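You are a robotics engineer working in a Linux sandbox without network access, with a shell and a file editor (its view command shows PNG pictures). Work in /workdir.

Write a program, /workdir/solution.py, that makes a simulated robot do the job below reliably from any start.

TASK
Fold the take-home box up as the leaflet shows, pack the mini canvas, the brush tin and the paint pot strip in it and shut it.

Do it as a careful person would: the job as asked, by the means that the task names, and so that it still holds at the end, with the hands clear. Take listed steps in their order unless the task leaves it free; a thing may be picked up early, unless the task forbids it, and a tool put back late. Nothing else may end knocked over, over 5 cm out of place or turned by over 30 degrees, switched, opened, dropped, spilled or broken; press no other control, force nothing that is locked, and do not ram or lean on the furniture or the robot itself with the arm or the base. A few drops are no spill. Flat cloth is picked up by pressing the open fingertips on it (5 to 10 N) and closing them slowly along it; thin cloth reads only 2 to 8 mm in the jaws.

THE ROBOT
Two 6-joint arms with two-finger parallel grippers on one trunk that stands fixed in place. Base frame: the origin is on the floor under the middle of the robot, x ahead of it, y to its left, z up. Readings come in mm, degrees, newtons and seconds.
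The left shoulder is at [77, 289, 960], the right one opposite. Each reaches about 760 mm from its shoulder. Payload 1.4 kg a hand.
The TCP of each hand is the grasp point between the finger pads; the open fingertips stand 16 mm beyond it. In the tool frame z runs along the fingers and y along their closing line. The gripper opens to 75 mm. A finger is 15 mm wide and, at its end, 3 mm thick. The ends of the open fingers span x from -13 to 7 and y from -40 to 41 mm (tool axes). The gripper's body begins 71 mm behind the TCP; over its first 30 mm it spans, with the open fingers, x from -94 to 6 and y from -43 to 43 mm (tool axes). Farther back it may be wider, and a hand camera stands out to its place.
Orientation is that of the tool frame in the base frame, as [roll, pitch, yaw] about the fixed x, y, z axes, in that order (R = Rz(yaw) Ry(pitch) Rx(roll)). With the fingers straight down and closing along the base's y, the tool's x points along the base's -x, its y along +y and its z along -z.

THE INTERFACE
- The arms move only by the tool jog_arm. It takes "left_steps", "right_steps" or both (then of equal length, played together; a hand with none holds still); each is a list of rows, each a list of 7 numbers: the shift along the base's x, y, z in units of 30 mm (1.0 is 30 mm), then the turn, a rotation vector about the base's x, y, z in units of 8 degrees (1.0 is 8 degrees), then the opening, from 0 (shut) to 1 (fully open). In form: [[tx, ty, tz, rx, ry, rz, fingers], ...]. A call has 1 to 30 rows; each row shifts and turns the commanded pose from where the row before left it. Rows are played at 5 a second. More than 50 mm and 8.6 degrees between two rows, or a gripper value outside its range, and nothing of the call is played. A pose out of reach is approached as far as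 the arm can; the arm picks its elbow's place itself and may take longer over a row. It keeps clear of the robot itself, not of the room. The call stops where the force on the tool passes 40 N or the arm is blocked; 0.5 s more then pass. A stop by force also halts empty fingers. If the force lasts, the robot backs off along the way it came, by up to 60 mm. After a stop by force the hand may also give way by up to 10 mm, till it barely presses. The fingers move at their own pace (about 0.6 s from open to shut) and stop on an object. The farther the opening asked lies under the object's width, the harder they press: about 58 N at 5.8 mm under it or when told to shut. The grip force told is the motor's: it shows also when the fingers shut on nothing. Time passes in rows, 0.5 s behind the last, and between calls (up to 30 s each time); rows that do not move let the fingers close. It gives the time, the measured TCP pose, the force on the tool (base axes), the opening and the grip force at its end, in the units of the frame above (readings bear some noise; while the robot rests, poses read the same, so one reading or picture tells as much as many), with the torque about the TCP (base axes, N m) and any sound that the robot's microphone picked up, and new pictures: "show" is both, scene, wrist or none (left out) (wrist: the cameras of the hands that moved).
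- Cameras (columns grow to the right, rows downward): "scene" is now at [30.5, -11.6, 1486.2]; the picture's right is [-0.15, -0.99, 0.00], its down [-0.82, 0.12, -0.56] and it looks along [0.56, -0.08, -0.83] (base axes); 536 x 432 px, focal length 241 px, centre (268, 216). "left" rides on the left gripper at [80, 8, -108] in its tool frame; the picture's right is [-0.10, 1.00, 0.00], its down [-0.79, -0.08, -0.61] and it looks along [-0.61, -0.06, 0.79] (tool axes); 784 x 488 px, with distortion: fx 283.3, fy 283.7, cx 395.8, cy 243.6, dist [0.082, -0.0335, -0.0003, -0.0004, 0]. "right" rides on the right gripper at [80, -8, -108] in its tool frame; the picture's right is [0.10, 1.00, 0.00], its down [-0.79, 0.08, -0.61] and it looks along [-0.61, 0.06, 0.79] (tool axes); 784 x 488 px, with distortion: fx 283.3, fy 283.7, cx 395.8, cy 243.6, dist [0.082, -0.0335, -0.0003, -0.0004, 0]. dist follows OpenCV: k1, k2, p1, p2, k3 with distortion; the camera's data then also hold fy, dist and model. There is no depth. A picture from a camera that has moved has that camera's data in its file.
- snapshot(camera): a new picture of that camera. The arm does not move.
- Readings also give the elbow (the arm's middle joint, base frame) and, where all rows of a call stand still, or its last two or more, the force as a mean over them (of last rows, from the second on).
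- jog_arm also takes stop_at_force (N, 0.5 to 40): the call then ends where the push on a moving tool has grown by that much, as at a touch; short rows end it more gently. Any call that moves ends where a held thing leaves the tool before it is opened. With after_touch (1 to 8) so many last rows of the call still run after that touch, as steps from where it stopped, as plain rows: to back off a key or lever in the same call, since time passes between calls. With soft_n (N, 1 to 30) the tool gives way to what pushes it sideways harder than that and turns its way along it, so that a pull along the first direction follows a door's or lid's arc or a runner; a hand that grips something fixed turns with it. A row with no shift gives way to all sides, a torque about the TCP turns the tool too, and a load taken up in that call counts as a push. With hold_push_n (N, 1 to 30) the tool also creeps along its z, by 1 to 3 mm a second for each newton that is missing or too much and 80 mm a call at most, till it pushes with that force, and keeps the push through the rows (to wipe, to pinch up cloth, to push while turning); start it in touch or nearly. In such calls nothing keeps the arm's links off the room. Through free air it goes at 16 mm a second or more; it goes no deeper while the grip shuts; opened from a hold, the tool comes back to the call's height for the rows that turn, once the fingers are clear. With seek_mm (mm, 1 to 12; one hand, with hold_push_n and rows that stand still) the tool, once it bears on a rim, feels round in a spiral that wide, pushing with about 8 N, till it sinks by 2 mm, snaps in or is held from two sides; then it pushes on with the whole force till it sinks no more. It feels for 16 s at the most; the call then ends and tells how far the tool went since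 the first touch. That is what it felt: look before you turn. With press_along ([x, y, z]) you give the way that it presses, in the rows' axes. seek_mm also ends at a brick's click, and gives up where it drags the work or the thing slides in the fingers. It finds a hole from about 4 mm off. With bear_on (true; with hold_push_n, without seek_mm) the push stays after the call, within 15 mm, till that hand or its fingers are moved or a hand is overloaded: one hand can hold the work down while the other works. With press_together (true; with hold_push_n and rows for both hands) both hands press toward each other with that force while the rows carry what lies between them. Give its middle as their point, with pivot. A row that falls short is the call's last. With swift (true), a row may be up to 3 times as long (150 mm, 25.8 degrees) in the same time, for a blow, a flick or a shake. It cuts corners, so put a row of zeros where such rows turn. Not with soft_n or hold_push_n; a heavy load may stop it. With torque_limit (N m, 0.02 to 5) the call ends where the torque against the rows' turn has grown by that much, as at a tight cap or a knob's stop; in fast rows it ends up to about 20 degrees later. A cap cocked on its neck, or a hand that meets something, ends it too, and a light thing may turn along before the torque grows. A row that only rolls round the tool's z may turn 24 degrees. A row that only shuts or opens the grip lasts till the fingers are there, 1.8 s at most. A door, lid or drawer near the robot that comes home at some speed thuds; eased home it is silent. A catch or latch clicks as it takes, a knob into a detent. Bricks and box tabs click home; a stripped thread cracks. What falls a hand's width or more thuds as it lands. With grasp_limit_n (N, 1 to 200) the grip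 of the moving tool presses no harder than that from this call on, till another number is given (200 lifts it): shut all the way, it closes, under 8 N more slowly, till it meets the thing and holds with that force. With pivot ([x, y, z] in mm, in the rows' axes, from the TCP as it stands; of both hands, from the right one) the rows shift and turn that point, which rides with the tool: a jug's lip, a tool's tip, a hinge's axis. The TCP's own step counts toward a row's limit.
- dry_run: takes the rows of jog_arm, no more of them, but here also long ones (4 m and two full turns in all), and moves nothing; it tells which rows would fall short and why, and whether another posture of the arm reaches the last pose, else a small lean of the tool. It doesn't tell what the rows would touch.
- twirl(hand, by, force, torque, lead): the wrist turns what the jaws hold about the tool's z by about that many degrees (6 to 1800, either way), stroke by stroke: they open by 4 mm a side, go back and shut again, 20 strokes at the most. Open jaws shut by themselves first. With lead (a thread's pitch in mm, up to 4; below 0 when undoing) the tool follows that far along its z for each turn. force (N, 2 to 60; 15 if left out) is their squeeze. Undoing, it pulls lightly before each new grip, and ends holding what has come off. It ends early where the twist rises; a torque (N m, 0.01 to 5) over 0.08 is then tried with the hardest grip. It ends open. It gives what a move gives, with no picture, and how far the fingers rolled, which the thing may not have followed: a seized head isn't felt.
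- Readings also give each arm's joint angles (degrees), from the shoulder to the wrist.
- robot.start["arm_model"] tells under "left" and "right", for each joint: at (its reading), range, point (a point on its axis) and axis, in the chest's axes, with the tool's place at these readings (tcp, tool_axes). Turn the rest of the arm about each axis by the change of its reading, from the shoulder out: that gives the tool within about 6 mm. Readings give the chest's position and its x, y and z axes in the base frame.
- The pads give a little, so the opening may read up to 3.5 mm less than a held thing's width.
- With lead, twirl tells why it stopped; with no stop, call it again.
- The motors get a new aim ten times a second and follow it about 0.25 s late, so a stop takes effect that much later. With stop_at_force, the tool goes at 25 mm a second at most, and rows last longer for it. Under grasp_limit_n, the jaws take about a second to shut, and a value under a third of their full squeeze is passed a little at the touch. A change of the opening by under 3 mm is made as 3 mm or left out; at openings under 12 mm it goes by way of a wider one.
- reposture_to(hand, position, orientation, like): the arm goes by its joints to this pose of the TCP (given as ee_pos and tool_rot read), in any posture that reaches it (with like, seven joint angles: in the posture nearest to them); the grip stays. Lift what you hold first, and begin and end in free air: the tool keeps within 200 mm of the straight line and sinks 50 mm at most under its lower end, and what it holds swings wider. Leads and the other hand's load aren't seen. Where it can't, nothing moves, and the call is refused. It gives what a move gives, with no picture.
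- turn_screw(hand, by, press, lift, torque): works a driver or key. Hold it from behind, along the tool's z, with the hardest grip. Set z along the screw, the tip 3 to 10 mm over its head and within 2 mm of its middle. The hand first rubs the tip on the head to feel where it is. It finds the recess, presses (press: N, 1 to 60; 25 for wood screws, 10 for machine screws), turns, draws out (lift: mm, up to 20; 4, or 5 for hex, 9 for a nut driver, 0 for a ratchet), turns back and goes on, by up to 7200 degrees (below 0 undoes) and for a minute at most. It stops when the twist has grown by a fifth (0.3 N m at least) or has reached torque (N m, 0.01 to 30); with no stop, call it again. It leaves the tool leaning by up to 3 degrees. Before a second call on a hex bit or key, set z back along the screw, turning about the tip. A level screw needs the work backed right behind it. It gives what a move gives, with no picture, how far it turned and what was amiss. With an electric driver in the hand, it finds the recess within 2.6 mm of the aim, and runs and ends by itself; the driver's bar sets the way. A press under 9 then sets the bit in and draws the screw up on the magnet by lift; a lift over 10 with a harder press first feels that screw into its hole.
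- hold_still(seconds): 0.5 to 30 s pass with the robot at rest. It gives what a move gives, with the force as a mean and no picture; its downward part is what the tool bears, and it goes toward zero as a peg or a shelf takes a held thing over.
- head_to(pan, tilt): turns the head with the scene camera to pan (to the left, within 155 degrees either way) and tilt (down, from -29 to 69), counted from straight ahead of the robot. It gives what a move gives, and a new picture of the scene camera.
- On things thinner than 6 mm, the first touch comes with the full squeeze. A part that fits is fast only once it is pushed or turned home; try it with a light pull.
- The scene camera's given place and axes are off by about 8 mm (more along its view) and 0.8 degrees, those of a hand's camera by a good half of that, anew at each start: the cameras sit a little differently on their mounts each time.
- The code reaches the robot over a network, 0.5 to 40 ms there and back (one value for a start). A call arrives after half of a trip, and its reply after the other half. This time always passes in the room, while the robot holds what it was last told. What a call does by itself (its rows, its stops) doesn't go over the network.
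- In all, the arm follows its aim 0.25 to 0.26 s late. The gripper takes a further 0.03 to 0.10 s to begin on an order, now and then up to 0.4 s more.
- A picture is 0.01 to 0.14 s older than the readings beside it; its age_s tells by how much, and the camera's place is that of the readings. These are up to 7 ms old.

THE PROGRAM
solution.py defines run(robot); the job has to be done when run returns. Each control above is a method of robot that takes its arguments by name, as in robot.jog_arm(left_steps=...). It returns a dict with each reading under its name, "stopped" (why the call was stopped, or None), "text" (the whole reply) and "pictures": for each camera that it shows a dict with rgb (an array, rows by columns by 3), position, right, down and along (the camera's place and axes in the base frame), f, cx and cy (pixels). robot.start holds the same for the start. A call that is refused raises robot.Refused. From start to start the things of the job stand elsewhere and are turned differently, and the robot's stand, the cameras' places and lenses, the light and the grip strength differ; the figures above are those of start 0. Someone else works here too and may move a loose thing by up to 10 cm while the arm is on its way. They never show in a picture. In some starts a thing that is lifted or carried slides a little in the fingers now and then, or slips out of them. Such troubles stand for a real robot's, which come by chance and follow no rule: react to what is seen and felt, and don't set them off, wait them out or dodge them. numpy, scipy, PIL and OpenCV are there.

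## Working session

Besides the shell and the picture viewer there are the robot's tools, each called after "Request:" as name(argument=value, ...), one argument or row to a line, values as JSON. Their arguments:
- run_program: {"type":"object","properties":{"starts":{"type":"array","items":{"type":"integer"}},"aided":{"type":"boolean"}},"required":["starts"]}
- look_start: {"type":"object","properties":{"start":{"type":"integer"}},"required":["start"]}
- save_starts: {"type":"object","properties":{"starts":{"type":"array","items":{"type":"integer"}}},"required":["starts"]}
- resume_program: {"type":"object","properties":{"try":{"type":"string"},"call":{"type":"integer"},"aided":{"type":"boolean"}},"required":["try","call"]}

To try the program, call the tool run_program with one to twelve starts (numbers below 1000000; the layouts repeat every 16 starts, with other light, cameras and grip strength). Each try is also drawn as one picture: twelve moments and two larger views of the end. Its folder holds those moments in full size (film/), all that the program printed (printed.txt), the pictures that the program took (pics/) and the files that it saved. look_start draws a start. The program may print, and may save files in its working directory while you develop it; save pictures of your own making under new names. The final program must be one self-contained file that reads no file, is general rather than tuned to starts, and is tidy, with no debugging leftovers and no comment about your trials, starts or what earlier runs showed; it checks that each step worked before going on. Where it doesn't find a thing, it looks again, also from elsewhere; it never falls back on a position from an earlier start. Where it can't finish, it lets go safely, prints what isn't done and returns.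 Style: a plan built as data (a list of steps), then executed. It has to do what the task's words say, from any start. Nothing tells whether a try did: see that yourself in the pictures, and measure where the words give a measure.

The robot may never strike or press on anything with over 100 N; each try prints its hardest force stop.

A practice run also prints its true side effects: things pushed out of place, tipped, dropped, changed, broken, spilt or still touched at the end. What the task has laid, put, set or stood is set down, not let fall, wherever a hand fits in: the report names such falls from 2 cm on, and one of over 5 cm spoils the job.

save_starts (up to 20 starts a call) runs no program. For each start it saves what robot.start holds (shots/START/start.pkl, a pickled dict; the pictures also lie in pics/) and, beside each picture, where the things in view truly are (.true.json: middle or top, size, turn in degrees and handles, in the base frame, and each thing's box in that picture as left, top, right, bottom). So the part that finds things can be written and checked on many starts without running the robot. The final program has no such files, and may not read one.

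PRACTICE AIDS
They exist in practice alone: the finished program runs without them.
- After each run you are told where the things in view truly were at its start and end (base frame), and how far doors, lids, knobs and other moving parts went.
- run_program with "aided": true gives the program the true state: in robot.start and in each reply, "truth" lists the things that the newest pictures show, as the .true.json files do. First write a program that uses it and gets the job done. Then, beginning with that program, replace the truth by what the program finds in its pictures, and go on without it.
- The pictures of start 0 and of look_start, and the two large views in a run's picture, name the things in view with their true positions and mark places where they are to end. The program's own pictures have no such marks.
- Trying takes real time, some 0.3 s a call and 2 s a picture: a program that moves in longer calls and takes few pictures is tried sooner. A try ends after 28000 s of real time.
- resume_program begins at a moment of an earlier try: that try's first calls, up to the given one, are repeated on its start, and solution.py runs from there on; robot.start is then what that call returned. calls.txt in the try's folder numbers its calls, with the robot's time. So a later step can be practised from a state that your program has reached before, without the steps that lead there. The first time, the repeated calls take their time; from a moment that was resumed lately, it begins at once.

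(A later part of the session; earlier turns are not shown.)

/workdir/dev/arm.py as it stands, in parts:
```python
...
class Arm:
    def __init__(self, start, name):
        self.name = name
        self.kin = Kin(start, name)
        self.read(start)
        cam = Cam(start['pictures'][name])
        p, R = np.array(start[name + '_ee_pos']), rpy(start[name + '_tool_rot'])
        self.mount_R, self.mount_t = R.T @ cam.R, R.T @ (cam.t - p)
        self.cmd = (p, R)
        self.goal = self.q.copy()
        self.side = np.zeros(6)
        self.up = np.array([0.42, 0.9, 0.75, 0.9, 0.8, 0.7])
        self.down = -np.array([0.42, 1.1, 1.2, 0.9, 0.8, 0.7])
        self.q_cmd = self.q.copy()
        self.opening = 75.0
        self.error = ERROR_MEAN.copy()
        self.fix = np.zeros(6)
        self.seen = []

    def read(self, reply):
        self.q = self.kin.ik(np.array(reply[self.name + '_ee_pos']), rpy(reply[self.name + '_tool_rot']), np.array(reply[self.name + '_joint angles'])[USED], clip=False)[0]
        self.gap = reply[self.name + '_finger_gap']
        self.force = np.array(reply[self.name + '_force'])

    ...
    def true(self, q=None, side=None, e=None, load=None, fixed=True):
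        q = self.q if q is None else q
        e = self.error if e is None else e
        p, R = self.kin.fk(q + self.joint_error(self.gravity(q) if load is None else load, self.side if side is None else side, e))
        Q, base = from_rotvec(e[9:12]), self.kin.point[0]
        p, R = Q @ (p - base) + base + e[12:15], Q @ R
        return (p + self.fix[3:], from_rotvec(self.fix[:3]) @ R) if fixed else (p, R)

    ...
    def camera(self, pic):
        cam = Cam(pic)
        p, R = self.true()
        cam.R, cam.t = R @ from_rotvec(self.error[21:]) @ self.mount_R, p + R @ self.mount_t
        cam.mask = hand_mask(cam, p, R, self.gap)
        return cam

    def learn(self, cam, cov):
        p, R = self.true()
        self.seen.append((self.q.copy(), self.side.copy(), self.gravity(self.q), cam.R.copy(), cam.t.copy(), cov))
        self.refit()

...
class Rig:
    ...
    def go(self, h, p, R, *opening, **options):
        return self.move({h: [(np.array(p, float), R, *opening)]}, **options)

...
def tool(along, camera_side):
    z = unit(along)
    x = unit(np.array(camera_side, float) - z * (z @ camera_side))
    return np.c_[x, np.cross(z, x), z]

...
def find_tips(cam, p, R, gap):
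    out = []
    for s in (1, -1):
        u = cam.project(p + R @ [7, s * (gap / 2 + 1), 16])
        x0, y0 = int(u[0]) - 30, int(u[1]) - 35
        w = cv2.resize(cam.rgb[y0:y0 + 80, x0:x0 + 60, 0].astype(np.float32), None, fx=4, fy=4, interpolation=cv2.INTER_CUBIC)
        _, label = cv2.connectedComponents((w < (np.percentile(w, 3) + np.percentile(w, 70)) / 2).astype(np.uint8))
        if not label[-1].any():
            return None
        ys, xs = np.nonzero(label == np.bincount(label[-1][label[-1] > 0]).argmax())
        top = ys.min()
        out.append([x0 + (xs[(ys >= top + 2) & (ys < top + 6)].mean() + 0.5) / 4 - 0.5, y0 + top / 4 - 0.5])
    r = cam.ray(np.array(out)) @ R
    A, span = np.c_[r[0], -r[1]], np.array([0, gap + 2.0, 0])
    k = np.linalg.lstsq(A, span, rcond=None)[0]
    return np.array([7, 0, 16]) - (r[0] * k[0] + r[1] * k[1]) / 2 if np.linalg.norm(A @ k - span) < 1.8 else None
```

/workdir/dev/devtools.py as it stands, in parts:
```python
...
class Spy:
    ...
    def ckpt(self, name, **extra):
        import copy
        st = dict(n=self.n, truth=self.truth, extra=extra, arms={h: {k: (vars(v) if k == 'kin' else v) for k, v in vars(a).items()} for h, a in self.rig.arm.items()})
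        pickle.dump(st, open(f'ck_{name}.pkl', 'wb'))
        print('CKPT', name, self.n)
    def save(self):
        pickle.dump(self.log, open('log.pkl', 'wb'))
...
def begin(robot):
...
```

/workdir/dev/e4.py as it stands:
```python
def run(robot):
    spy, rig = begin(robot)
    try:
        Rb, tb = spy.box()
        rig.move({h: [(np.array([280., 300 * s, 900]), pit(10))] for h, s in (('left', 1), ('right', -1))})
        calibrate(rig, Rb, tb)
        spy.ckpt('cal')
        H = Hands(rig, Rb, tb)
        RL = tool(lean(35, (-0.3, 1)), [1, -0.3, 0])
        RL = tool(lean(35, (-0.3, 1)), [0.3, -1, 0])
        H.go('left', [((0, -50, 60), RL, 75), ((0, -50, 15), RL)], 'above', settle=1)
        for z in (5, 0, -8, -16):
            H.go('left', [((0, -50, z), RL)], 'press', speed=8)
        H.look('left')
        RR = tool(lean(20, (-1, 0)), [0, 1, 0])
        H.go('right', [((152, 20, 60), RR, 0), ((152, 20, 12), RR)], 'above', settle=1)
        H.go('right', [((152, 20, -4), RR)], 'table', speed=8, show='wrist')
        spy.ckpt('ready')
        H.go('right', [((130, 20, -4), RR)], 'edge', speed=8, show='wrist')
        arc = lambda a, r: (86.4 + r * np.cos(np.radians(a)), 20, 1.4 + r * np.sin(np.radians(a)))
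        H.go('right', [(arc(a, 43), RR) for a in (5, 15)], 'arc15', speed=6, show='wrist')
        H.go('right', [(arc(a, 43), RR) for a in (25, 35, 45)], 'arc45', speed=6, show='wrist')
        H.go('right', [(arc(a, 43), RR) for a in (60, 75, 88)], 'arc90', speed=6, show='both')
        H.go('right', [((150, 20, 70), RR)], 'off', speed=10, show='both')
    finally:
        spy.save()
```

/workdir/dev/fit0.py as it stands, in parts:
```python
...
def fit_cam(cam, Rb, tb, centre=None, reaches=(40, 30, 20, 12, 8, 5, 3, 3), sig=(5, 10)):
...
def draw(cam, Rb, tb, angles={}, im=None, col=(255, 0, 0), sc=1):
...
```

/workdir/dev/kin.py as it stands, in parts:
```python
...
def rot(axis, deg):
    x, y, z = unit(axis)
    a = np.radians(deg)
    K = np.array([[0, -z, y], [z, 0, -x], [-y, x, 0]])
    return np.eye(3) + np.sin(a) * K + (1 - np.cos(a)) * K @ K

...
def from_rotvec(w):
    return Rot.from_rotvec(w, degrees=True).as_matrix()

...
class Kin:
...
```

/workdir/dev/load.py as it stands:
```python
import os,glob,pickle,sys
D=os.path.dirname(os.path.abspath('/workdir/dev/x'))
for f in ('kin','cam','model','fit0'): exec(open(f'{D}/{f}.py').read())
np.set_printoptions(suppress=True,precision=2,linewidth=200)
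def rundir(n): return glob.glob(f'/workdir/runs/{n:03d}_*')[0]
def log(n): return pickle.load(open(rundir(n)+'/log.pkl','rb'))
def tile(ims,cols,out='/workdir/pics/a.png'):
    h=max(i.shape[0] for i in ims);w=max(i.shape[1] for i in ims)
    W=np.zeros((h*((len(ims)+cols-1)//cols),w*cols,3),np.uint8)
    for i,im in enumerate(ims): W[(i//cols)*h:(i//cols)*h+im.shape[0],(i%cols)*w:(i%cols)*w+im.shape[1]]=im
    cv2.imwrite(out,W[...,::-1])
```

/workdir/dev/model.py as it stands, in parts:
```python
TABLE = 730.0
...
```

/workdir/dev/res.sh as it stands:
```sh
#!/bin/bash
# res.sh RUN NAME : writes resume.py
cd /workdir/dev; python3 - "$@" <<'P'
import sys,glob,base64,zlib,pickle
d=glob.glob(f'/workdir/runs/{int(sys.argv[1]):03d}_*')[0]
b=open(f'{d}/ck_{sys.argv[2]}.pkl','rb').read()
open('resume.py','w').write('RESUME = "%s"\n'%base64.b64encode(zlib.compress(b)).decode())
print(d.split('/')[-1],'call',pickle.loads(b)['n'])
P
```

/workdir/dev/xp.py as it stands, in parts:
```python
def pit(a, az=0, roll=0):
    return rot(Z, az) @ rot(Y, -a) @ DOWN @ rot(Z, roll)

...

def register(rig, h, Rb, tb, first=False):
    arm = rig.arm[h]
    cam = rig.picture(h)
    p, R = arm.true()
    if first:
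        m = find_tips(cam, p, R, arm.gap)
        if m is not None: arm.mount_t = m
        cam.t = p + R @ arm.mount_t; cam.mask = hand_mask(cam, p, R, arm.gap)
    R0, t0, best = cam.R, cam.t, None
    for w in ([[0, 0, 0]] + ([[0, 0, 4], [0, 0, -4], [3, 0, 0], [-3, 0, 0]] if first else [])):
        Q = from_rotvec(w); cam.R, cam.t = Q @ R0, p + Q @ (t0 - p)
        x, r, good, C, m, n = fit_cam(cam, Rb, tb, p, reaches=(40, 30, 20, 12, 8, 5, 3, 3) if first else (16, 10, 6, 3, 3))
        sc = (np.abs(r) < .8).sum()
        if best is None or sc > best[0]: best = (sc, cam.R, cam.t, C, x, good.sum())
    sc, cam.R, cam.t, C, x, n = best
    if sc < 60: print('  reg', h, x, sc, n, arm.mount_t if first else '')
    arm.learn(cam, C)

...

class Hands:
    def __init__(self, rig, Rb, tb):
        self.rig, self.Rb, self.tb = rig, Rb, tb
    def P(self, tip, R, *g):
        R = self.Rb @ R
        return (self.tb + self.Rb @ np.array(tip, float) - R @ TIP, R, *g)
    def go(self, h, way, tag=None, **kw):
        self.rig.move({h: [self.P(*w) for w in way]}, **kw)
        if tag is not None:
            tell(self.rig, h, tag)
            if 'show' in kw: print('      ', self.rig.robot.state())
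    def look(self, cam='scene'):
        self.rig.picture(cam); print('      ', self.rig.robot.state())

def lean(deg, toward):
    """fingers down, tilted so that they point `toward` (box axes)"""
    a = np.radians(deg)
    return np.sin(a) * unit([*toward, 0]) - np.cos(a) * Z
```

```bash
cd /workdir/dev; sed -i "s/for f in ('kin','cam','model','fit0')/for f in ('kin','cam','model','fit0','arm')/" load.py; cat >> load.py <<'E'
def arms(run,name):
    st=pickle.load(open(rundir(run)+f'/ck_{name}.pkl','rb')); out={}
    for h,v in st['arms'].items():
        a=Arm.__new__(Arm); vars(a).update(v); k=Kin.__new__(Kin); vars(k).update(v['kin']); a.kin=k; out[h]=a
    return out
NAMES={'right side': 'sideN', 'left side': 'sideF', 'right front ear': 'fearN', 'left front ear': 'fearF', 'right back ear': 'bearN', 'left back ear': 'bearF', 'front wall': 'front', 'wall top': 'top', 'inner wall': 'inner', 'back wall': 'back', 'lid': 'lid', 'lid flap': 'flap', 'right lid wing': 'wingN', 'left lid wing': 'wingF'}
def replay(run,A):
    T={}
    for d in log(run):
        for t in d.get('truth') or []: T[t['name'].replace('take-home box ','')]=t
        for h,a in A.items():
            vars(a).update({k:v for k,v in d['arms'][h].items()})
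            if h+'_ee_pos' in d: a.read(d)
        b=T.get('take-home box')
        yield d,(rot(Z,b['yaw']),np.array([*b['centre'][:2],TABLE])) if b else None,{v:T[k]['now'] for k,v in NAMES.items() if k in T}
E
cat > t11.py <<'E'
exec(open('load.py').read())
A=arms(7,'cal'); ims=[]
for d,box,ang in replay(7,A):
    for h in d.get('pictures',{}):
        if h in A and d['n'] in (30,33,34,35):
            a=A[h]; cam=a.camera(d['pictures'][h]); im=draw(cam,*box,ang)
            p,R=a.true(); 
            x,r,good,C,m,n=fit_cam(cam,*box,p,reaches=(16,10,6,3,3)); print(d['n'],h,x,(np.abs(r)<.8).sum(),a.error,a.mount_t)
            im=draw(cam,*box,ang,im,(0,0,255))
            cs,_=cv2.findContours(cam.mask,cv2.RETR_EXTERNAL,cv2.CHAIN_APPROX_SIMPLE); cv2.drawContours(im,cs,-1,(0,255,0))
            ims.append(im[::-1,::-1])
tile(ims,2)
E
python3 t11.py
```

```text
30 left [-0.19 -0.04  0.02  3.25  3.76  2.31] 171 [ 0.4   1.02 -1.06  2.04  2.1  -2.74  0.03 -0.01  0.85  0.28 -0.59 -0.06  5.56 -2.36  2.01  0.19  0.13  0.02  0.    0.11  0.04 -0.2  -0.14  0.3 ] [  76.42    3.66 -103.06]
33 right [ 0.17 -0.35  0.53  4.29 -5.76 -1.35] 57 [ 0.38  0.48  1.37 -2.22  0.31 -3.47 -0.03 -0.03 -0.02 -0.35 -0.54  0.06  0.83  2.29 -8.58  0.21  0.08  0.1  -0.02  0.07  0.05  0.02  0.23 -0.2 ] [  80.71   -7.15 -109.11]
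34 right [ 0.66 -0.33  0.4   4.95 -2.14 -0.09] 57 [ 0.38  0.48  1.37 -2.22  0.31 -3.47 -0.03 -0.03 -0.02 -0.35 -0.54  0.06  0.83  2.29 -8.58  0.21  0.08  0.1  -0.02  0.07  0.05  0.02  0.23 -0.2 ] [  80.71   -7.15 -109.11]
35 right [ 0.55 -0.35  0.32  5.08  0.45  0.78] 73 [ 0.38  0.48  1.37 -2.22  0.31 -3.47 -0.03 -0.03 -0.02 -0.35 -0.54  0.06  0.83  2.29 -8.58  0.21  0.08  0.1  -0.02  0.07  0.05  0.02  0.23 -0.2 ] [  80.71   -7.15 -109.11]
```

View /workdir/pics/a.png

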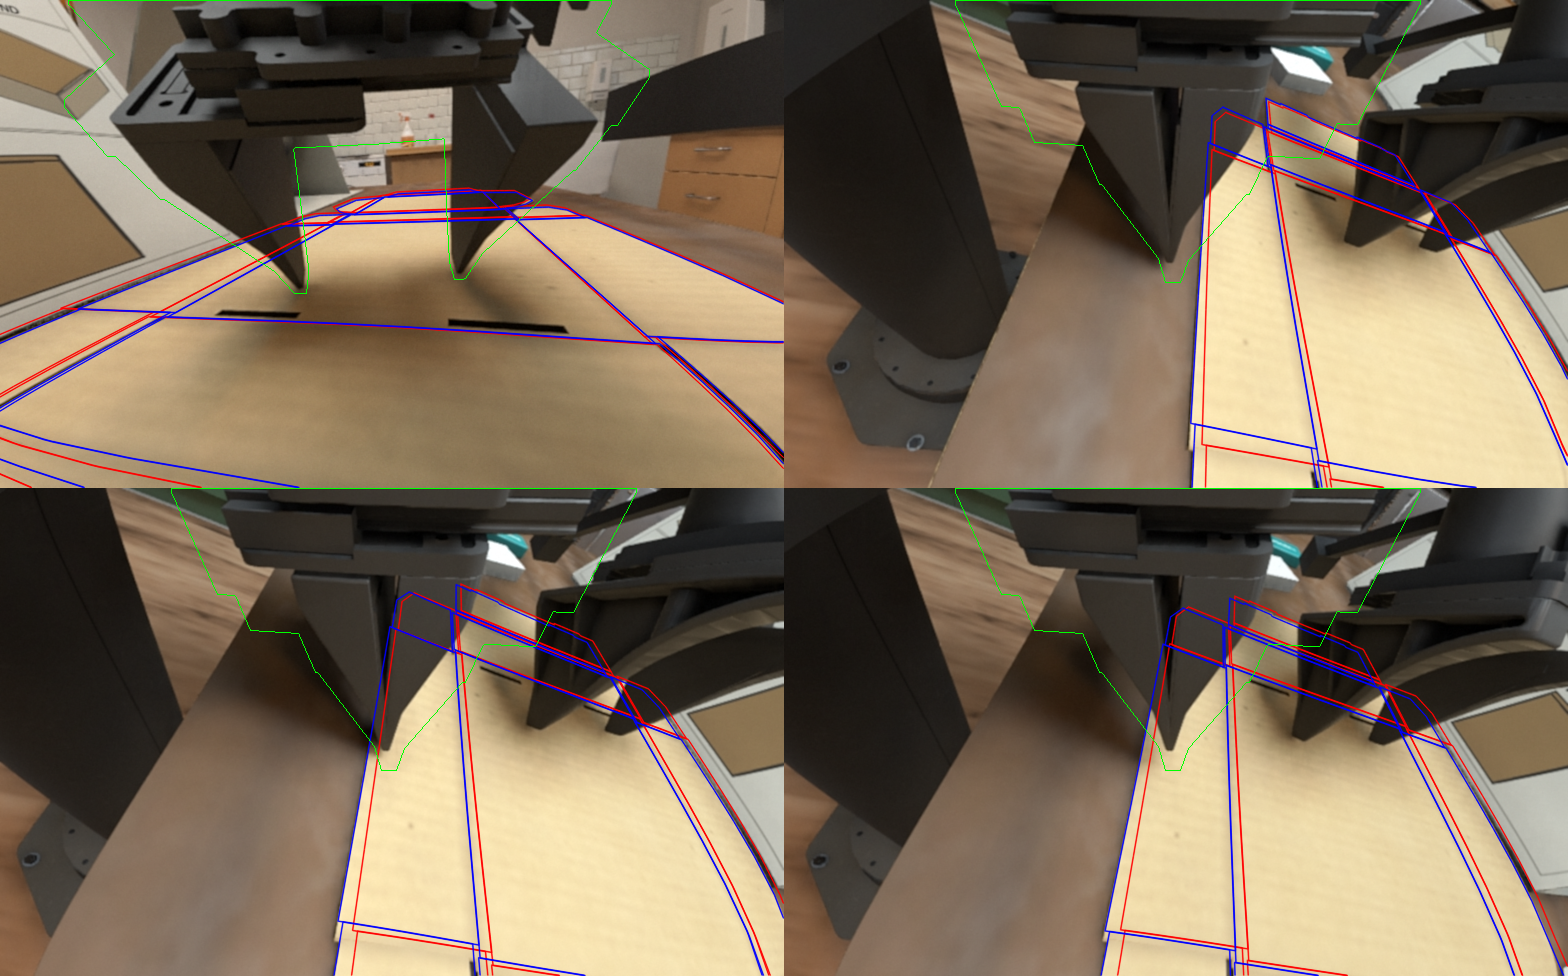

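```bash
cd /workdir/dev; python3 - <<'E'
s=open('xp.py').read()
a=s.index('def register'); b=s.index('class Hands')
s=s[:a]+'''def register(arm, pic, Rb, tb, first=False):
    cam = arm.camera(pic)
    p, R = arm.true()
    R0, t0, best = cam.R, cam.t, None
    for w in ([[0, 0, 0]] + ([[0, 0, 4], [0, 0, -4], [3, 0, 0], [-3, 0, 0]] if first else [])):
        Q = from_rotvec(w); cam.R, cam.t = Q @ R0, p + Q @ (t0 - p)
        x, r, good, C, m, n = fit_cam(cam, Rb, tb, p, reaches=(40, 30, 20, 12, 8, 5, 3, 3) if first else (16, 10, 6, 3, 3))
        sc = (np.abs(r) < .8).sum()
        if best is None or sc > best[0]: best = (sc, cam.R, cam.t, C, x, good.sum())
    sc, cam.R, cam.t, C, x, n = best
    if sc < 60: print('  reg', arm.name, x, sc, n)
    arm.learn(cam, C)

def calibrate(rig, Rb, tb):
    B = lambda x, y, z: tb + Rb @ [x, y, z]
    for h in ('right', 'left'):
        arm = rig.arm[h]
        s = 1 if h == 'left' else -1
        az = lambda p: np.degrees(np.arctan2(p[1] - 300 * s, p[0] - 60))
        views = [((20, 100, 100), 10, 0), ((60, 0, 80), 25, 70), ((20, 30, 80), 15, -70), ((80, 60, 90), -10, 0)] if h == 'right' else [((20, 0, 100), 20, 30), ((20, -60, 80), 25, 90), ((60, -60, 80), 15, -30), ((80, -30, 90), 0, 30)]
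        shots = []
        for i, (at, tilt, roll) in enumerate(views):
            p = B(*at)
            rig.go(h, p, pit(tilt, az(p), roll * (1 if h == 'right' else -1)), settle=1)
            shots.append((arm.q.copy(), arm.side.copy(), rig.robot.snapshot(camera=h)['pictures'][h]))
        cam = arm.camera(shots[-1][2]); cam.rgb = np.max([s[2]['rgb'] for s in shots], 0)
        arm.mount_t = find_tips(cam, *arm.true(), arm.gap); print(h, arm.mount_t)
        for i, (arm.q, arm.side, pic) in enumerate(shots):
            register(arm, pic, Rb, tb, i == 0)
        rig.go(h, [280, 300 * s, 900], pit(10))

'''+s[b:]
open('xp.py','w').write(s)
s=open('arm.py').read()
s=s.replace("if np.linalg.norm(A @ k - span) < 1.8 else None","if np.linalg.norm(A @ k - span) < 3 else None")
open('arm.py','w').write(s)
s=open('e4.py').read()
s=s.replace("RL = tool(lean(35, (-0.3, 1)), [0.3, -1, 0])","RL = tool(lean(30, (-0.3, 1)), [0.3, -1, 0])").replace("(0, -50,","(-20, -70,").replace("for z in (5, 0, -8, -16)","for z in (2, -12)").replace("RR = tool(lean(20, (-1, 0)), [0, 1, 0])","RR = tool(lean(20, (-1, -0.5)), [0, 1, 0])").replace(", 20, ",", 40, ")
open('e4.py','w').write(s)
E
./mk.sh kin.py cam.py model.py fit0.py arm.py devtools.py xp.py e4.py
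```

```text
(no output)
```

Request:
run_program(
  starts=[3],
  aided=true,
)

```text
start 3: the program ran to its end; ended at 70 s after 37 calls; force stops 0; side effects: kit box is still touched; picture: runs/008_start3/film.png
truly, at the start (base frame, mm): take-home box middle [417.0, -124.0, 731.0], turned 177.0 degrees; mini canvas middle [399.0, 162.0, 738.0], turned -160.0 degrees; take-home box inside top [417.0, -126.0, 733.0], turned 177.0 degrees; brush tin middle [417.0, 246.0, 738.0], turned 3.0 degrees; paint pot strip middle [281.0, 88.0, 739.0], turned -134.0 degrees; take-home box inner wall middle [427.0, 54.0, 731.0], turned to -0.0 degrees (shut 90.0, open 0.0); take-home box right side middle [304.0, -118.0, 731.0], turned to 0.0 degrees (shut 90.0, open 0.0); take-home box wall top middle [425.0, 24.0, 731.0], turned to -0.0 degrees (shut 90.0, open 0.0); take-home box right front ear middle [311.0, 0.0, 731.0], turned to -0.0 degrees (shut 90.0, open 0.0); take-home box front wall middle [423.0, -6.0, 731.0], turned to -0.0 degrees (shut 90.0, open 0.0); take-home box right back ear middle [298.0, -235.0, 731.0], turned to 0.0 degrees (shut 90.0, open 0.0); take-home box back wall middle [411.0, -242.0, 731.0], turned to -0.0 degrees (shut 90.0, open 0.0); take-home box left front ear middle [536.0, -12.0, 731.0], turned to -0.0 degrees (shut 90.0, open 0.0); take-home box left side middle [530.0, -130.0, 731.0], turned to 0.0 degrees (shut 90.0, open 0.0); box leaflet middle [657.0, 44.0, 863.0], turned -90.0 degrees; take-home box right lid wing middle [302.0, -353.0, 731.0], turned to 0.0 degrees (shut 90.0, open 0.0)
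truly, at the end (base frame, mm): take-home box middle [418.0, -126.0, 731.0], turned 177.0 degrees; mini canvas middle [399.0, 162.0, 738.0], turned -160.0 degrees; take-home box inside top [418.0, -128.0, 733.0], turned 177.0 degrees; brush tin middle [417.0, 246.0, 738.0], turned 3.0 degrees; paint pot strip middle [281.0, 88.0, 739.0], turned -134.0 degrees; take-home box front wall middle [425.0, -8.0, 731.0], turned to 0.0 degrees (shut 90.0, open 0.0); take-home box wall top middle [427.0, 22.0, 732.0], turned to -0.0 degrees (shut 90.0, open 0.0); take-home box right side middle [305.0, -120.0, 731.0], turned to 0.0 degrees (shut 90.0, open 0.0); take-home box left front ear middle [538.0, -15.0, 732.0], turned to 0.0 degrees (shut 90.0, open 0.0); take-home box inner wall middle [428.0, 51.0, 732.0], turned to -0.0 degrees (shut 90.0, open 0.0); take-home box left side middle [531.0, -132.0, 732.0], turned to 0.0 degrees (shut 90.0, open 0.0); take-home box right back ear middle [299.0, -237.0, 732.0], turned to 0.0 degrees (shut 90.0, open 0.0); take-home box right front ear middle [312.0, -3.0, 732.0], turned to 0.0 degrees (shut 90.0, open 0.0); take-home box back wall middle [412.0, -244.0, 731.0], turned to 0.0 degrees (shut 90.0, open 0.0); take-home box left back ear middle [525.0, -250.0, 732.0], turned to 0.0 degrees (shut 90.0, open 0.0); box leaflet middle [657.0, 44.0, 863.0], turned -90.0 degrees
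truly, parts that move: take-home box inner wall turns from 90 (shut) to 0 (open) degrees: -0 at the start, -0 to -0 on the way, -0 at the end; take-home box right side turns from 90 (shut) to 0 (open) degrees: 0 at the start, 0 to 0 on the way, 0 at the end; take-home box wall top turns from 90 (shut) to 0 (open) degrees: -0 at the start, -0 to -0 on the way, -0 at the end; take-home box right front ear turns from 90 (shut) to 0 (open) degrees: -0 at the start, -0 to -0 on the way, 0 at the end; take-home box front wall turns from 90 (shut) to 0 (open) degrees: -0 at the start, -0 to -0 on the way, 0 at the end; take-home box right back ear turns from 90 (shut) to 0 (open) degrees: 0 at the start, 0 to 0 on the way, 0 at the end; take-home box back wall turns from 90 (shut) to 0 (open) degrees: -0 at the start, -0 to -0 on the way, 0 at the end; take-home box left front ear turns from 90 (shut) to 0 (open) degrees: -0 at the start, -0 to -0 on the way, 0 at the end
right [ 80.2  -8.2 -93.6]
left [  76.6    3.7 -103.2]
CKPT cal 24
 26 above l tip=[-21.6 -70.5  15.4] e=[-1.5 -0.5  0.4] F=[-0.1 -0.1 -0.7] g=75.0
 27 press l tip=[-21.7 -69.    5.9] e=[-1.6  0.9  3.9] F=[ 1.4 -0.8  3.5] g=75.0
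 28 press l tip=[-21.2 -68.3   5. ] e=[-2.   1.6 17. ] F=[ 2.1 -3.3  9.8] g=74.9
       box [418.0, -125.0, 731.0] 177.0 tilt 0 
 31 above r tip=[150.5  34.8  13.7] e=[-2.4 -4.1  1.6] F=[1.3 1.3 0.5] g=0.0
 32 table r tip=[151.9  38.8   3.1] e=[-1.  -0.4  7.1] F=[ 4.8  1.4 16.7] g=0.0
       box [418.0, -125.0, 731.0] 177.0 tilt 0 
CKPT ready 32
 33 edge r tip=[151.5  38.8   2.5] e=[19.4 -0.4  6.8] F=[15.8 -0.2 32.1] g=0.0
       box [418.0, -125.0, 731.0] 177.0 tilt 0 
 34 arc15 r tip=[133.9  35.4  11.5] e=[ 4.5 -2.4 -0.9] F=[-0.2 -0.6 -1.6] g=0.0
       box [418.0, -126.0, 731.0] 177.0 tilt 0 
 35 arc45 r tip=[118.7  34.2  31.7] e=[ 0.7 -3.6 -0.1] F=[ 1.6  0.5 -2.3] g=0.0
       box [418.0, -126.0, 731.0] 177.0 tilt 0 
 36 arc90 r tip=[87.3 37.8 44.9] e=[-1.6 -0.2  0.5] F=[1.7 1.1 0.5] g=0.0
       box [418.0, -126.0, 731.0] 177.0 tilt 0 
 37 off r tip=[146.5  35.   72. ] e=[-4.5 -2.8  2. ] F=[-1.6 -0.9  0.3] g=0.0
       box [418.0, -126.0, 731.0] 177.0 tilt 0
```

```bash
cd /workdir/dev; ./res.sh 8 ready; cat > e5.py <<'E'
def run(robot):
    spy, rig = begin(robot)
    try:
        Rb, tb = spy.box()
        H = Hands(rig, Rb, tb)
        RR = tool(lean(20, (-1, -0.5)), [0, 1, 0])
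        H.go('right', [((152, 40, 3.5), RR)], 'relax', speed=4)
        for x in (146, 140, 134, 128):
            H.go('right', [((x, 40, 3.2), RR)], 'edge', speed=3)
        arc = lambda a, r: (86.4 + r * np.cos(np.radians(a)), 40, 3.2 + r * np.sin(np.radians(a)))
        H.go('right', [(arc(a, 43), RR) for a in (5, 15)], 'arc15', speed=6, show='wrist')
        H.go('right', [(arc(a, 43), RR) for a in (25, 35, 45)], 'arc45', speed=6, show='wrist')
        spy.ckpt('a45')
        H.go('right', [(arc(a, 43), RR) for a in (60, 75, 88)], 'arc90', speed=6, show='wrist')
        spy.ckpt('a90')
        H.go('right', [((150, 40, 70), RR)], 'off', speed=10, show='wrist')
        rig.robot.hold_still(seconds=10); H.look('right')
    finally:
        spy.save()
E
./mk.sh kin.py cam.py model.py fit0.py arm.py devtools.py xp.py resume.py e5.py
```

```text
008_start3 call 32
```

Request:
resume_program(
  try="008_start3",
  call=32,
  aided=true,
)

```text
start 3: the program ran to its end; ended at 84 s after 11 calls; force stops 0; side effects: kit box is still touched; picture: runs/009_start3/film.png
truly, at the start (base frame, mm): take-home box middle [417.0, -124.0, 731.0], turned 177.0 degrees; mini canvas middle [399.0, 162.0, 738.0], turned -160.0 degrees; take-home box inside top [417.0, -126.0, 733.0], turned 177.0 degrees; brush tin middle [417.0, 246.0, 738.0], turned 3.0 degrees; paint pot strip middle [281.0, 88.0, 739.0], turned -134.0 degrees; take-home box inner wall middle [427.0, 54.0, 731.0], turned to -0.0 degrees (shut 90.0, open 0.0); take-home box right side middle [304.0, -118.0, 731.0], turned to 0.0 degrees (shut 90.0, open 0.0); take-home box wall top middle [425.0, 24.0, 731.0], turned to -0.0 degrees (shut 90.0, open 0.0); take-home box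 right front ear middle [311.0, 0.0, 731.0], turned to -0.0 degrees (shut 90.0, open 0.0); take-home box front wall middle [423.0, -6.0, 731.0], turned to -0.0 degrees (shut 90.0, open 0.0); take-home box right back ear middle [298.0, -235.0, 731.0], turned to 0.0 degrees (shut 90.0, open 0.0); take-home box back wall middle [411.0, -242.0, 731.0], turned to -0.0 degrees (shut 90.0, open 0.0); take-home box left front ear middle [536.0, -12.0, 731.0], turned to -0.0 degrees (shut 90.0, open 0.0); take-home box left side middle [530.0, -130.0, 731.0], turned to 0.0 degrees (shut 90.0, open 0.0); box leaflet middle [657.0, 44.0, 863.0], turned -90.0 degrees; take-home box right lid wing middle [302.0, -353.0, 731.0], turned to 0.0 degrees (shut 90.0, open 0.0)
truly, at the end (base frame, mm): take-home box middle [418.0, -126.0, 731.0], turned 177.0 degrees; mini canvas middle [399.0, 162.0, 738.0], turned -160.0 degrees; take-home box inside top [418.0, -128.0, 733.0], turned 177.0 degrees; brush tin middle [417.0, 246.0, 738.0], turned 3.0 degrees; paint pot strip middle [281.0, 88.0, 739.0], turned -134.0 degrees; take-home box front wall middle [425.0, -8.0, 731.0], turned to 0.0 degrees (shut 90.0, open 0.0); take-home box wall top middle [427.0, 22.0, 732.0], turned to -0.0 degrees (shut 90.0, open 0.0); take-home box right side middle [305.0, -120.0, 732.0], turned to 0.0 degrees (shut 90.0, open 0.0); take-home box left front ear middle [538.0, -15.0, 732.0], turned to 0.0 degrees (shut 90.0, open 0.0); take-home box inner wall middle [428.0, 51.0, 732.0], turned to -0.0 degrees (shut 90.0, open 0.0); take-home box left side middle [531.0, -133.0, 731.0], turned to 0.0 degrees (shut 90.0, open 0.0); take-home box right back ear middle [299.0, -237.0, 732.0], turned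 to -0.0 degrees (shut 90.0, open 0.0); take-home box right front ear middle [312.0, -3.0, 732.0], turned to 0.0 degrees (shut 90.0, open 0.0); take-home box back wall middle [412.0, -244.0, 731.0], turned to 0.0 degrees (shut 90.0, open 0.0); take-home box left back ear middle [525.0, -250.0, 732.0], turned to 0.0 degrees (shut 90.0, open 0.0); take-home box right lid wing middle [303.0, -355.0, 732.0], turned to 0.0 degrees (shut 90.0, open 0.0)
truly, parts that move: take-home box inner wall turns from 90 (shut) to 0 (open) degrees: -0 at the start, -0 to -0 on the way, -0 at the end; take-home box right side turns from 90 (shut) to 0 (open) degrees: 0 at the start, 0 to 0 on the way, 0 at the end; take-home box wall top turns from 90 (shut) to 0 (open) degrees: -0 at the start, -0 to -0 on the way, -0 at the end; take-home box right front ear turns from 90 (shut) to 0 (open) degrees: -0 at the start, -0 to -0 on the way, 0 at the end; take-home box front wall turns from 90 (shut) to 0 (open) degrees: -0 at the start, -0 to -0 on the way, 0 at the end; take-home box right back ear turns from 90 (shut) to 0 (open) degrees: 0 at the start, 0 to 0 on the way, -0 at the end; take-home box back wall turns from 90 (shut) to 0 (open) degrees: -0 at the start, -0 to -0 on the way, 0 at the end; take-home box left front ear turns from 90 (shut) to 0 (open) degrees: -0 at the start, -0 to -0 on the way, 0 at the end
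 33 relax r tip=[150.2  38.9   4.6] e=[-1.7 -1.1  1.1] F=[ 0.9 -1.3 -2. ] g=0.0
 34 edge r tip=[149.1  39.9   3.4] e=[ 2.9 -0.2  0.2] F=[3.6 1.7 5.4] g=0.0
 35 edge r tip=[148.7  40.2   3.5] e=[8.3 0.1 0.5] F=[6.  0.2 7.8] g=0.0
 36 edge r tip=[148.5  39.    3.3] e=[13.7 -0.   0.4] F=[ 8.3 -0.3 13.1] g=0.0
 37 edge r tip=[148.1  39.1   2.9] e=[19.  0.  0.] F=[10.1 -0.1 16.7] g=0.0
 38 arc15 r tip=[131.7  35.5  13.2] e=[ 3.4 -3.3 -1. ] F=[ 0.8 -0.6 -1.7] g=0.0
       box [418.0, -126.0, 731.0] 177.0 tilt 0 
 39 arc45 r tip=[117.4  35.4  33.3] e=[ 0.5 -3.3 -0.3] F=[ 1.1 -1.4 -2.5] g=0.0
       box [418.0, -126.0, 731.0] 177.0 tilt 0 
CKPT a45 39
 40 arc90 r tip=[87.2 38.4 46.4] e=[-0.7 -0.5  0.2] F=[1.9 1.  1.5] g=0.0
       box [418.0, -126.0, 731.0] 177.0 tilt 0 
CKPT a90 40
 41 off r tip=[146.1  35.3  72.1] e=[-3.9 -3.4  2. ] F=[-1.8 -1.6 -1. ] g=0.0
       box [418.0, -126.0, 731.0] 177.0 tilt 0 
       box [418.0, -126.0, 731.0] 177.0 tilt 0
```

```bash
cd /workdir/dev; python3 - <<'E'
s=open('e5.py').read()
s=s.replace("""        H.go('right', [((152, 40, 3.5), RR)], 'relax', speed=4)
        for x in (146, 140, 134, 128):
            H.go('right', [((x, 40, 3.2), RR)], 'edge', speed=3)
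""","""        H.go('right', [((152, 40, 12), RR)], speed=8)
        RR = tool(lean(-8, (-1, 0)), [0, 1, 0])
        H.go('right', [((147, 40, 12), RR)], 'up', settle=1)
        H.go('right', [((147, 40, 0), RR)], 'touch', speed=3)
        for x in (141, 135, 129):
            H.go('right', [((x, 40, 0), RR)], 'edge', speed=3)
""").replace("3.2 + r","1.5 + r")
open('e5.py','w').write(s)
E
./mk.sh kin.py cam.py model.py fit0.py arm.py devtools.py xp.py resume.py e5.py
```

```text
(no output)
```

Request:
resume_program(
  try="008_start3",
  call=32,
  aided=true,
)

```text
start 3: the program ran to its end; ended at 88 s after 12 calls; force stops 0; side effects: kit box is still touched; picture: runs/010_start3/film.png
truly, at the start (base frame, mm): take-home box middle [417.0, -124.0, 731.0], turned 177.0 degrees; mini canvas middle [399.0, 162.0, 738.0], turned -160.0 degrees; take-home box inside top [417.0, -126.0, 733.0], turned 177.0 degrees; brush tin middle [417.0, 246.0, 738.0], turned 3.0 degrees; paint pot strip middle [281.0, 88.0, 739.0], turned -134.0 degrees; take-home box inner wall middle [427.0, 54.0, 731.0], turned to -0.0 degrees (shut 90.0, open 0.0); take-home box right side middle [304.0, -118.0, 731.0], turned to 0.0 degrees (shut 90.0, open 0.0); take-home box wall top middle [425.0, 24.0, 731.0], turned to -0.0 degrees (shut 90.0, open 0.0); take-home box right front ear middle [311.0, 0.0, 731.0], turned to -0.0 degrees (shut 90.0, open 0.0); take-home box front wall middle [423.0, -6.0, 731.0], turned to -0.0 degrees (shut 90.0, open 0.0); take-home box right back ear middle [298.0, -235.0, 731.0], turned to 0.0 degrees (shut 90.0, open 0.0); take-home box back wall middle [411.0, -242.0, 731.0], turned to -0.0 degrees (shut 90.0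, open 0.0); take-home box left front ear middle [536.0, -12.0, 731.0], turned to -0.0 degrees (shut 90.0, open 0.0); take-home box left side middle [530.0, -130.0, 731.0], turned to 0.0 degrees (shut 90.0, open 0.0); box leaflet middle [657.0, 44.0, 863.0], turned -90.0 degrees; take-home box right lid wing middle [302.0, -353.0, 731.0], turned to 0.0 degrees (shut 90.0, open 0.0)
truly, at the end (base frame, mm): take-home box middle [420.0, -128.0, 731.0], turned 177.0 degrees; mini canvas middle [399.0, 162.0, 738.0], turned -160.0 degrees; take-home box inside top [420.0, -129.0, 733.0], turned 177.0 degrees; brush tin middle [417.0, 246.0, 738.0], turned 3.0 degrees; paint pot strip middle [281.0, 88.0, 739.0], turned -134.0 degrees; take-home box front wall middle [426.0, -10.0, 731.0], turned to 0.0 degrees (shut 90.0, open 0.0); take-home box wall top middle [428.0, 20.0, 732.0], turned to -0.0 degrees (shut 90.0, open 0.0); take-home box right side middle [307.0, -122.0, 732.0], turned to 1.0 degrees (shut 90.0, open 0.0); take-home box left front ear middle [539.0, -16.0, 732.0], turned to 0.1 degrees (shut 90.0, open 0.0); take-home box inner wall middle [429.0, 50.0, 732.0], turned to -0.0 degrees (shut 90.0, open 0.0); take-home box left side middle [533.0, -133.0, 731.0], turned to 0.0 degrees (shut 90.0, open 0.0); take-home box right back ear middle [302.0, -240.0, 732.0], turned to 0.0 degrees (shut 90.0, open 0.0); take-home box right front ear middle [313.0, -5.0, 732.0], turned to 0.0 degrees (shut 90.0, open 0.0); take-home box back wall middle [415.0, -246.0, 731.0], turned to 0.0 degrees (shut 90.0, open 0.0); take-home box left back ear middle [527.0, -251.0, 732.0], turned to 0.0 degrees (shut 90.0, open 0.0); take-home box right lid wing middle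 [306.0, -357.0, 732.0], turned to 0.0 degrees (shut 90.0, open 0.0)
truly, parts that move: take-home box inner wall turns from 90 (shut) to 0 (open) degrees: -0 at the start, -0 to -0 on the way, -0 at the end; take-home box right side turns from 90 (shut) to 0 (open) degrees: 0 at the start, 0 to 1.1 on the way, 1 at the end; take-home box wall top turns from 90 (shut) to 0 (open) degrees: -0 at the start, -0 to -0 on the way, -0 at the end; take-home box right front ear turns from 90 (shut) to 0 (open) degrees: -0 at the start, -0 to -0 on the way, 0 at the end; take-home box front wall turns from 90 (shut) to 0 (open) degrees: -0 at the start, -0 to -0 on the way, 0 at the end; take-home box right back ear turns from 90 (shut) to 0 (open) degrees: 0 at the start, 0 to 0 on the way, 0 at the end; take-home box back wall turns from 90 (shut) to 0 (open) degrees: -0 at the start, -0 to -0 on the way, 0 at the end; take-home box left front ear turns from 90 (shut) to 0 (open) degrees: -0 at the start, -0 to 0.1 on the way, 0.1 at the end
 34 up r tip=[146.4  39.5  12.5] e=[-0.6 -0.5  0.5] F=[1.8 1.8 1.9] g=0.0
 35 touch r tip=[145.6  38.    2.5] e=[-1.4 -1.   2.5] F=[0.  0.  6.5] g=0.0
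 36 edge r tip=[145.6  38.7   2.6] e=[ 4.3 -0.5  2.6] F=[ 3.2 -0.3  3.5] g=0.0
 37 edge r tip=[142.1  39.6   2.7] e=[6.7 0.5 2.6] F=[3.2 0.8 3.9] g=0.0
 38 edge r tip=[141.7  39.8   2.7] e=[10.   1.5  2.5] F=[ 3.1 -1.3  2.9] g=0.0
 39 arc15 r tip=[131.1  39.   13.7] e=[1.  0.9 1.1] F=[-0.4 -0.8 -2.1] g=0.0
       box [420.0, -127.0, 731.0] 177.0 tilt 0 sideN=1
 40 arc45 r tip=[117.6  37.4  32. ] e=[-1.2 -0.7  0.1] F=[ 0.8  0.4 -1.6] g=0.0
       box [420.0, -127.0, 731.0] 177.0 tilt 0 sideN=1
CKPT a45 40
 41 arc90 r tip=[88.9 37.8 44.7] e=[-1.  -0.3  0.3] F=[1.8 1.1 0.2] g=0.0
       box [420.0, -127.0, 731.0] 177.0 tilt 0 sideN=1
CKPT a90 41
 42 off r tip=[149.4  36.6  71. ] e=[-2.7 -0.4  1. ] F=[-2.2 -1.2 -0.1] g=0.0
       box [420.0, -128.0, 731.0] 177.0 tilt 0 sideN=1
       box [420.0, -128.0, 731.0] 177.0 tilt 0 sideN=1
```

```bash
cd /workdir/dev; cat > e5.py <<'E'
def run(robot):
    spy, rig = begin(robot)
    try:
        Rb, tb = spy.box()
        H = Hands(rig, Rb, tb)
        RR = tool(lean(20, (-1, -0.5)), [0, 1, 0])
        RL = tool(lean(30, (-0.3, 1)), [0.3, -1, 0])
        H.go('left', [((-20, -70, -28), RL)], 'press', speed=8)
        H.go('right', [((152, 40, 12), RR)], speed=8)
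        RR = tool(lean(0, (-1, 0)), [0, 1, 0])
        H.go('right', [((145, 20, 12), RR)], 'up', settle=1)
        H.go('right', [((145, 20, 1), RR)], 'touch', speed=3)
        for x in (135, 125, 115):
            H.go('right', [((x, 20, 1), RR)], 'edge', speed=4)
        spy.ckpt('edge')
        for z in (4, 7, 10, 14):
            H.go('right', [((115, 20, z), RR)], 'lift', speed=2, show='wrist')
        H.go('right', [((110, 20, 30), RR)], 'lift', speed=4, show='wrist')
        spy.ckpt('a45')
        H.go('right', [((88, 20, 36), RR)], 'lift', speed=4, show='wrist')
        spy.ckpt('a90')
        H.go('right', [((150, 20, 70), RR)], 'off', speed=10, show='wrist')
        rig.robot.hold_still(seconds=10); H.look('right')
    finally:
        spy.save()
E
./mk.sh kin.py cam.py model.py fit0.py arm.py devtools.py xp.py resume.py e5.py
```

```text
(no output)
```

Request:
resume_program(
  try="008_start3",
  call=32,
  aided=true,
)

```text
start 3: the program ran to its end; ended at 89 s after 17 calls; force stops 0; side effects: kit box is still touched; picture: runs/011_start3/film.png
truly, at the start (base frame, mm): take-home box middle [417.0, -124.0, 731.0], turned 177.0 degrees; mini canvas middle [399.0, 162.0, 738.0], turned -160.0 degrees; take-home box inside top [417.0, -126.0, 733.0], turned 177.0 degrees; brush tin middle [417.0, 246.0, 738.0], turned 3.0 degrees; paint pot strip middle [281.0, 88.0, 739.0], turned -134.0 degrees; take-home box inner wall middle [427.0, 54.0, 731.0], turned to -0.0 degrees (shut 90.0, open 0.0); take-home box right side middle [304.0, -118.0, 731.0], turned to 0.0 degrees (shut 90.0, open 0.0); take-home box wall top middle [425.0, 24.0, 731.0], turned to -0.0 degrees (shut 90.0, open 0.0); take-home box right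 front ear middle [311.0, 0.0, 731.0], turned to -0.0 degrees (shut 90.0, open 0.0); take-home box front wall middle [423.0, -6.0, 731.0], turned to -0.0 degrees (shut 90.0, open 0.0); take-home box right back ear middle [298.0, -235.0, 731.0], turned to 0.0 degrees (shut 90.0, open 0.0); take-home box back wall middle [411.0, -242.0, 731.0], turned to -0.0 degrees (shut 90.0, open 0.0); take-home box left front ear middle [536.0, -12.0, 731.0], turned to -0.0 degrees (shut 90.0, open 0.0); take-home box left side middle [530.0, -130.0, 731.0], turned to 0.0 degrees (shut 90.0, open 0.0); box leaflet middle [657.0, 44.0, 863.0], turned -90.0 degrees; take-home box right lid wing middle [302.0, -353.0, 731.0], turned to 0.0 degrees (shut 90.0, open 0.0)
truly, at the end (base frame, mm): take-home box middle [425.0, -134.0, 731.0], turned 178.0 degrees; mini canvas middle [399.0, 162.0, 738.0], turned -160.0 degrees; take-home box inside top [425.0, -136.0, 733.0], turned 178.0 degrees; brush tin middle [417.0, 246.0, 738.0], turned 3.0 degrees; paint pot strip middle [281.0, 88.0, 739.0], turned -134.0 degrees; take-home box front wall middle [429.0, -16.0, 732.0], turned to 0.0 degrees (shut 90.0, open 0.0); take-home box wall top middle [430.0, 14.0, 732.0], turned to -0.0 degrees (shut 90.0, open 0.0); take-home box right side middle [312.0, -130.0, 732.0], turned to 0.2 degrees (shut 90.0, open 0.0); take-home box left front ear middle [542.0, -21.0, 732.0], turned to 0.2 degrees (shut 90.0, open 0.0); take-home box inner wall middle [431.0, 44.0, 732.0], turned to -0.0 degrees (shut 90.0, open 0.0); take-home box left side middle [538.0, -138.0, 732.0], turned to 0.0 degrees (shut 90.0, open 0.0); take-home box right back ear middle [308.0, -247.0, 732.0], turned to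 0.0 degrees (shut 90.0, open 0.0); take-home box right front ear middle [316.0, -12.0, 732.0], turned to 0.0 degrees (shut 90.0, open 0.0); take-home box back wall middle [420.0, -252.0, 731.0], turned to 0.0 degrees (shut 90.0, open 0.0); take-home box left back ear middle [533.0, -256.0, 732.0], turned to 0.0 degrees (shut 90.0, open 0.0); box leaflet middle [660.0, 43.0, 863.0], turned -89.0 degrees
truly, parts that move: take-home box inner wall turns from 90 (shut) to 0 (open) degrees: -0 at the start, -0 to -0 on the way, -0 at the end; take-home box right side turns from 90 (shut) to 0 (open) degrees: 0 at the start, 0 to 0.2 on the way, 0.2 at the end; take-home box wall top turns from 90 (shut) to 0 (open) degrees: -0 at the start, -0 to -0 on the way, -0 at the end; take-home box right front ear turns from 90 (shut) to 0 (open) degrees: -0 at the start, -0 to -0 on the way, 0 at the end; take-home box front wall turns from 90 (shut) to 0 (open) degrees: -0 at the start, -0 to -0 on the way, 0 at the end; take-home box right back ear turns from 90 (shut) to 0 (open) degrees: 0 at the start, 0 to 0 on the way, 0 at the end; take-home box back wall turns from 90 (shut) to 0 (open) degrees: -0 at the start, -0 to -0 on the way, 0 at the end; take-home box left front ear turns from 90 (shut) to 0 (open) degrees: -0 at the start, -0 to 0.2 on the way, 0.2 at the end
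 33 press l tip=[-23.8 -67.7   4.2] e=[-7.5  7.4 32. ] F=[ 7.3 -7.4 13.6] g=74.8
 36 up r tip=[149.7   8.6  12.9] e=[-1.7 -2.   0.9] F=[-0.3  0.6  0.8] g=0.0
 37 touch r tip=[150.1   9.8   2.5] e=[-1.4 -0.9  1.6] F=[-0.5 -0.2  4. ] g=0.0
 38 edge r tip=[150.    9.1   2.5] e=[ 8.  -0.7  1.5] F=[ 3.6 -0.2  3.7] g=0.0
 39 edge r tip=[145.    9.9   2.5] e=[12.6 -0.1  1.5] F=[2.8 1.2 2.1] g=0.0
   ! 40 None ['right hand out of reach, approached as far as the arm can: row 2 (row 2: the arm would meet the other arm; short by 3.0 mm and 0.0 degrees)']
 40 edge r tip=[143.1  10.5   2.2] e=[0. 0. 0.] F=[4.3 1.  4. ] g=0.0
CKPT edge 40
   ! 41 None ['right hand out of reach, approached as far as the arm can: row 1 (row 1: the arm would meet the other arm; short by 10.0 mm and 1.0 degrees)']
 41 lift r tip=[143.1  10.5   2.2] e=[0. 0. 0.] F=[4.7 0.1 5.4] g=0.0
       box [424.0, -133.0, 731.0] 178.0 tilt 0 
   ! 42 None ['right hand out of reach, approached as far as the arm can: row 1 (row 1: the arm would meet the other arm; short by 12.0 mm and 2.0 degrees)']
 42 lift r tip=[143.   10.5   2.3] e=[0. 0. 0.] F=[4.  0.  4.7] g=0.0
       box [424.0, -133.0, 731.0] 178.0 tilt 0 
   ! 43 None ['right hand out of reach, approached as far as the arm can: row 1 (row 1: the arm would meet the other arm; short by 17.0 mm and 2.0 degrees)']
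 43 lift r tip=[143.   10.6   2.3] e=[0. 0. 0.] F=[3.5 1.1 4.3] g=0.0
       box [424.0, -133.0, 731.0] 178.0 tilt 0 
   ! 44 None ['right hand out of reach, approached as far as the arm can: row 1 (row 1: the arm would meet the other arm; short by 16.0 mm and 2.0 degrees)']
 44 lift r tip=[142.9  10.5   2.3] e=[0. 0. 0.] F=[ 4.1 -0.3  4.3] g=0.0
       box [424.0, -133.0, 731.0] 178.0 tilt 0 
   ! 45 None ['right hand out of reach, approached as far as the arm can: row 1 (row 1: the arm would meet the other arm; short by 19.0 mm and 2.0 degrees)']
 45 lift r tip=[142.9  10.5   2.3] e=[0. 0. 0.] F=[3.6 0.5 5.4] g=0.0
       box [424.0, -133.0, 731.0] 178.0 tilt 0 
CKPT a45 45
   ! 46 None ['right hand out of reach, approached as far as the arm can: row 1 (row 1: the arm would meet the other arm; short by 18.0 mm and 2.0 degrees)']
 46 lift r tip=[142.8  10.5   2.3] e=[0. 0. 0.] F=[ 3.9 -0.6  4. ] g=0.0
       box [424.0, -133.0, 731.0] 178.0 tilt 0 
CKPT a90 46
 47 off r tip=[138.7   8.   67.9] e=[-17.1  -1.4  -2.1] F=[-1.1 -0.7 -0.9] g=0.0
       box [424.0, -133.0, 731.0] 178.0 tilt 0 
       box [425.0, -134.0, 731.0] 178.0 tilt 0
```

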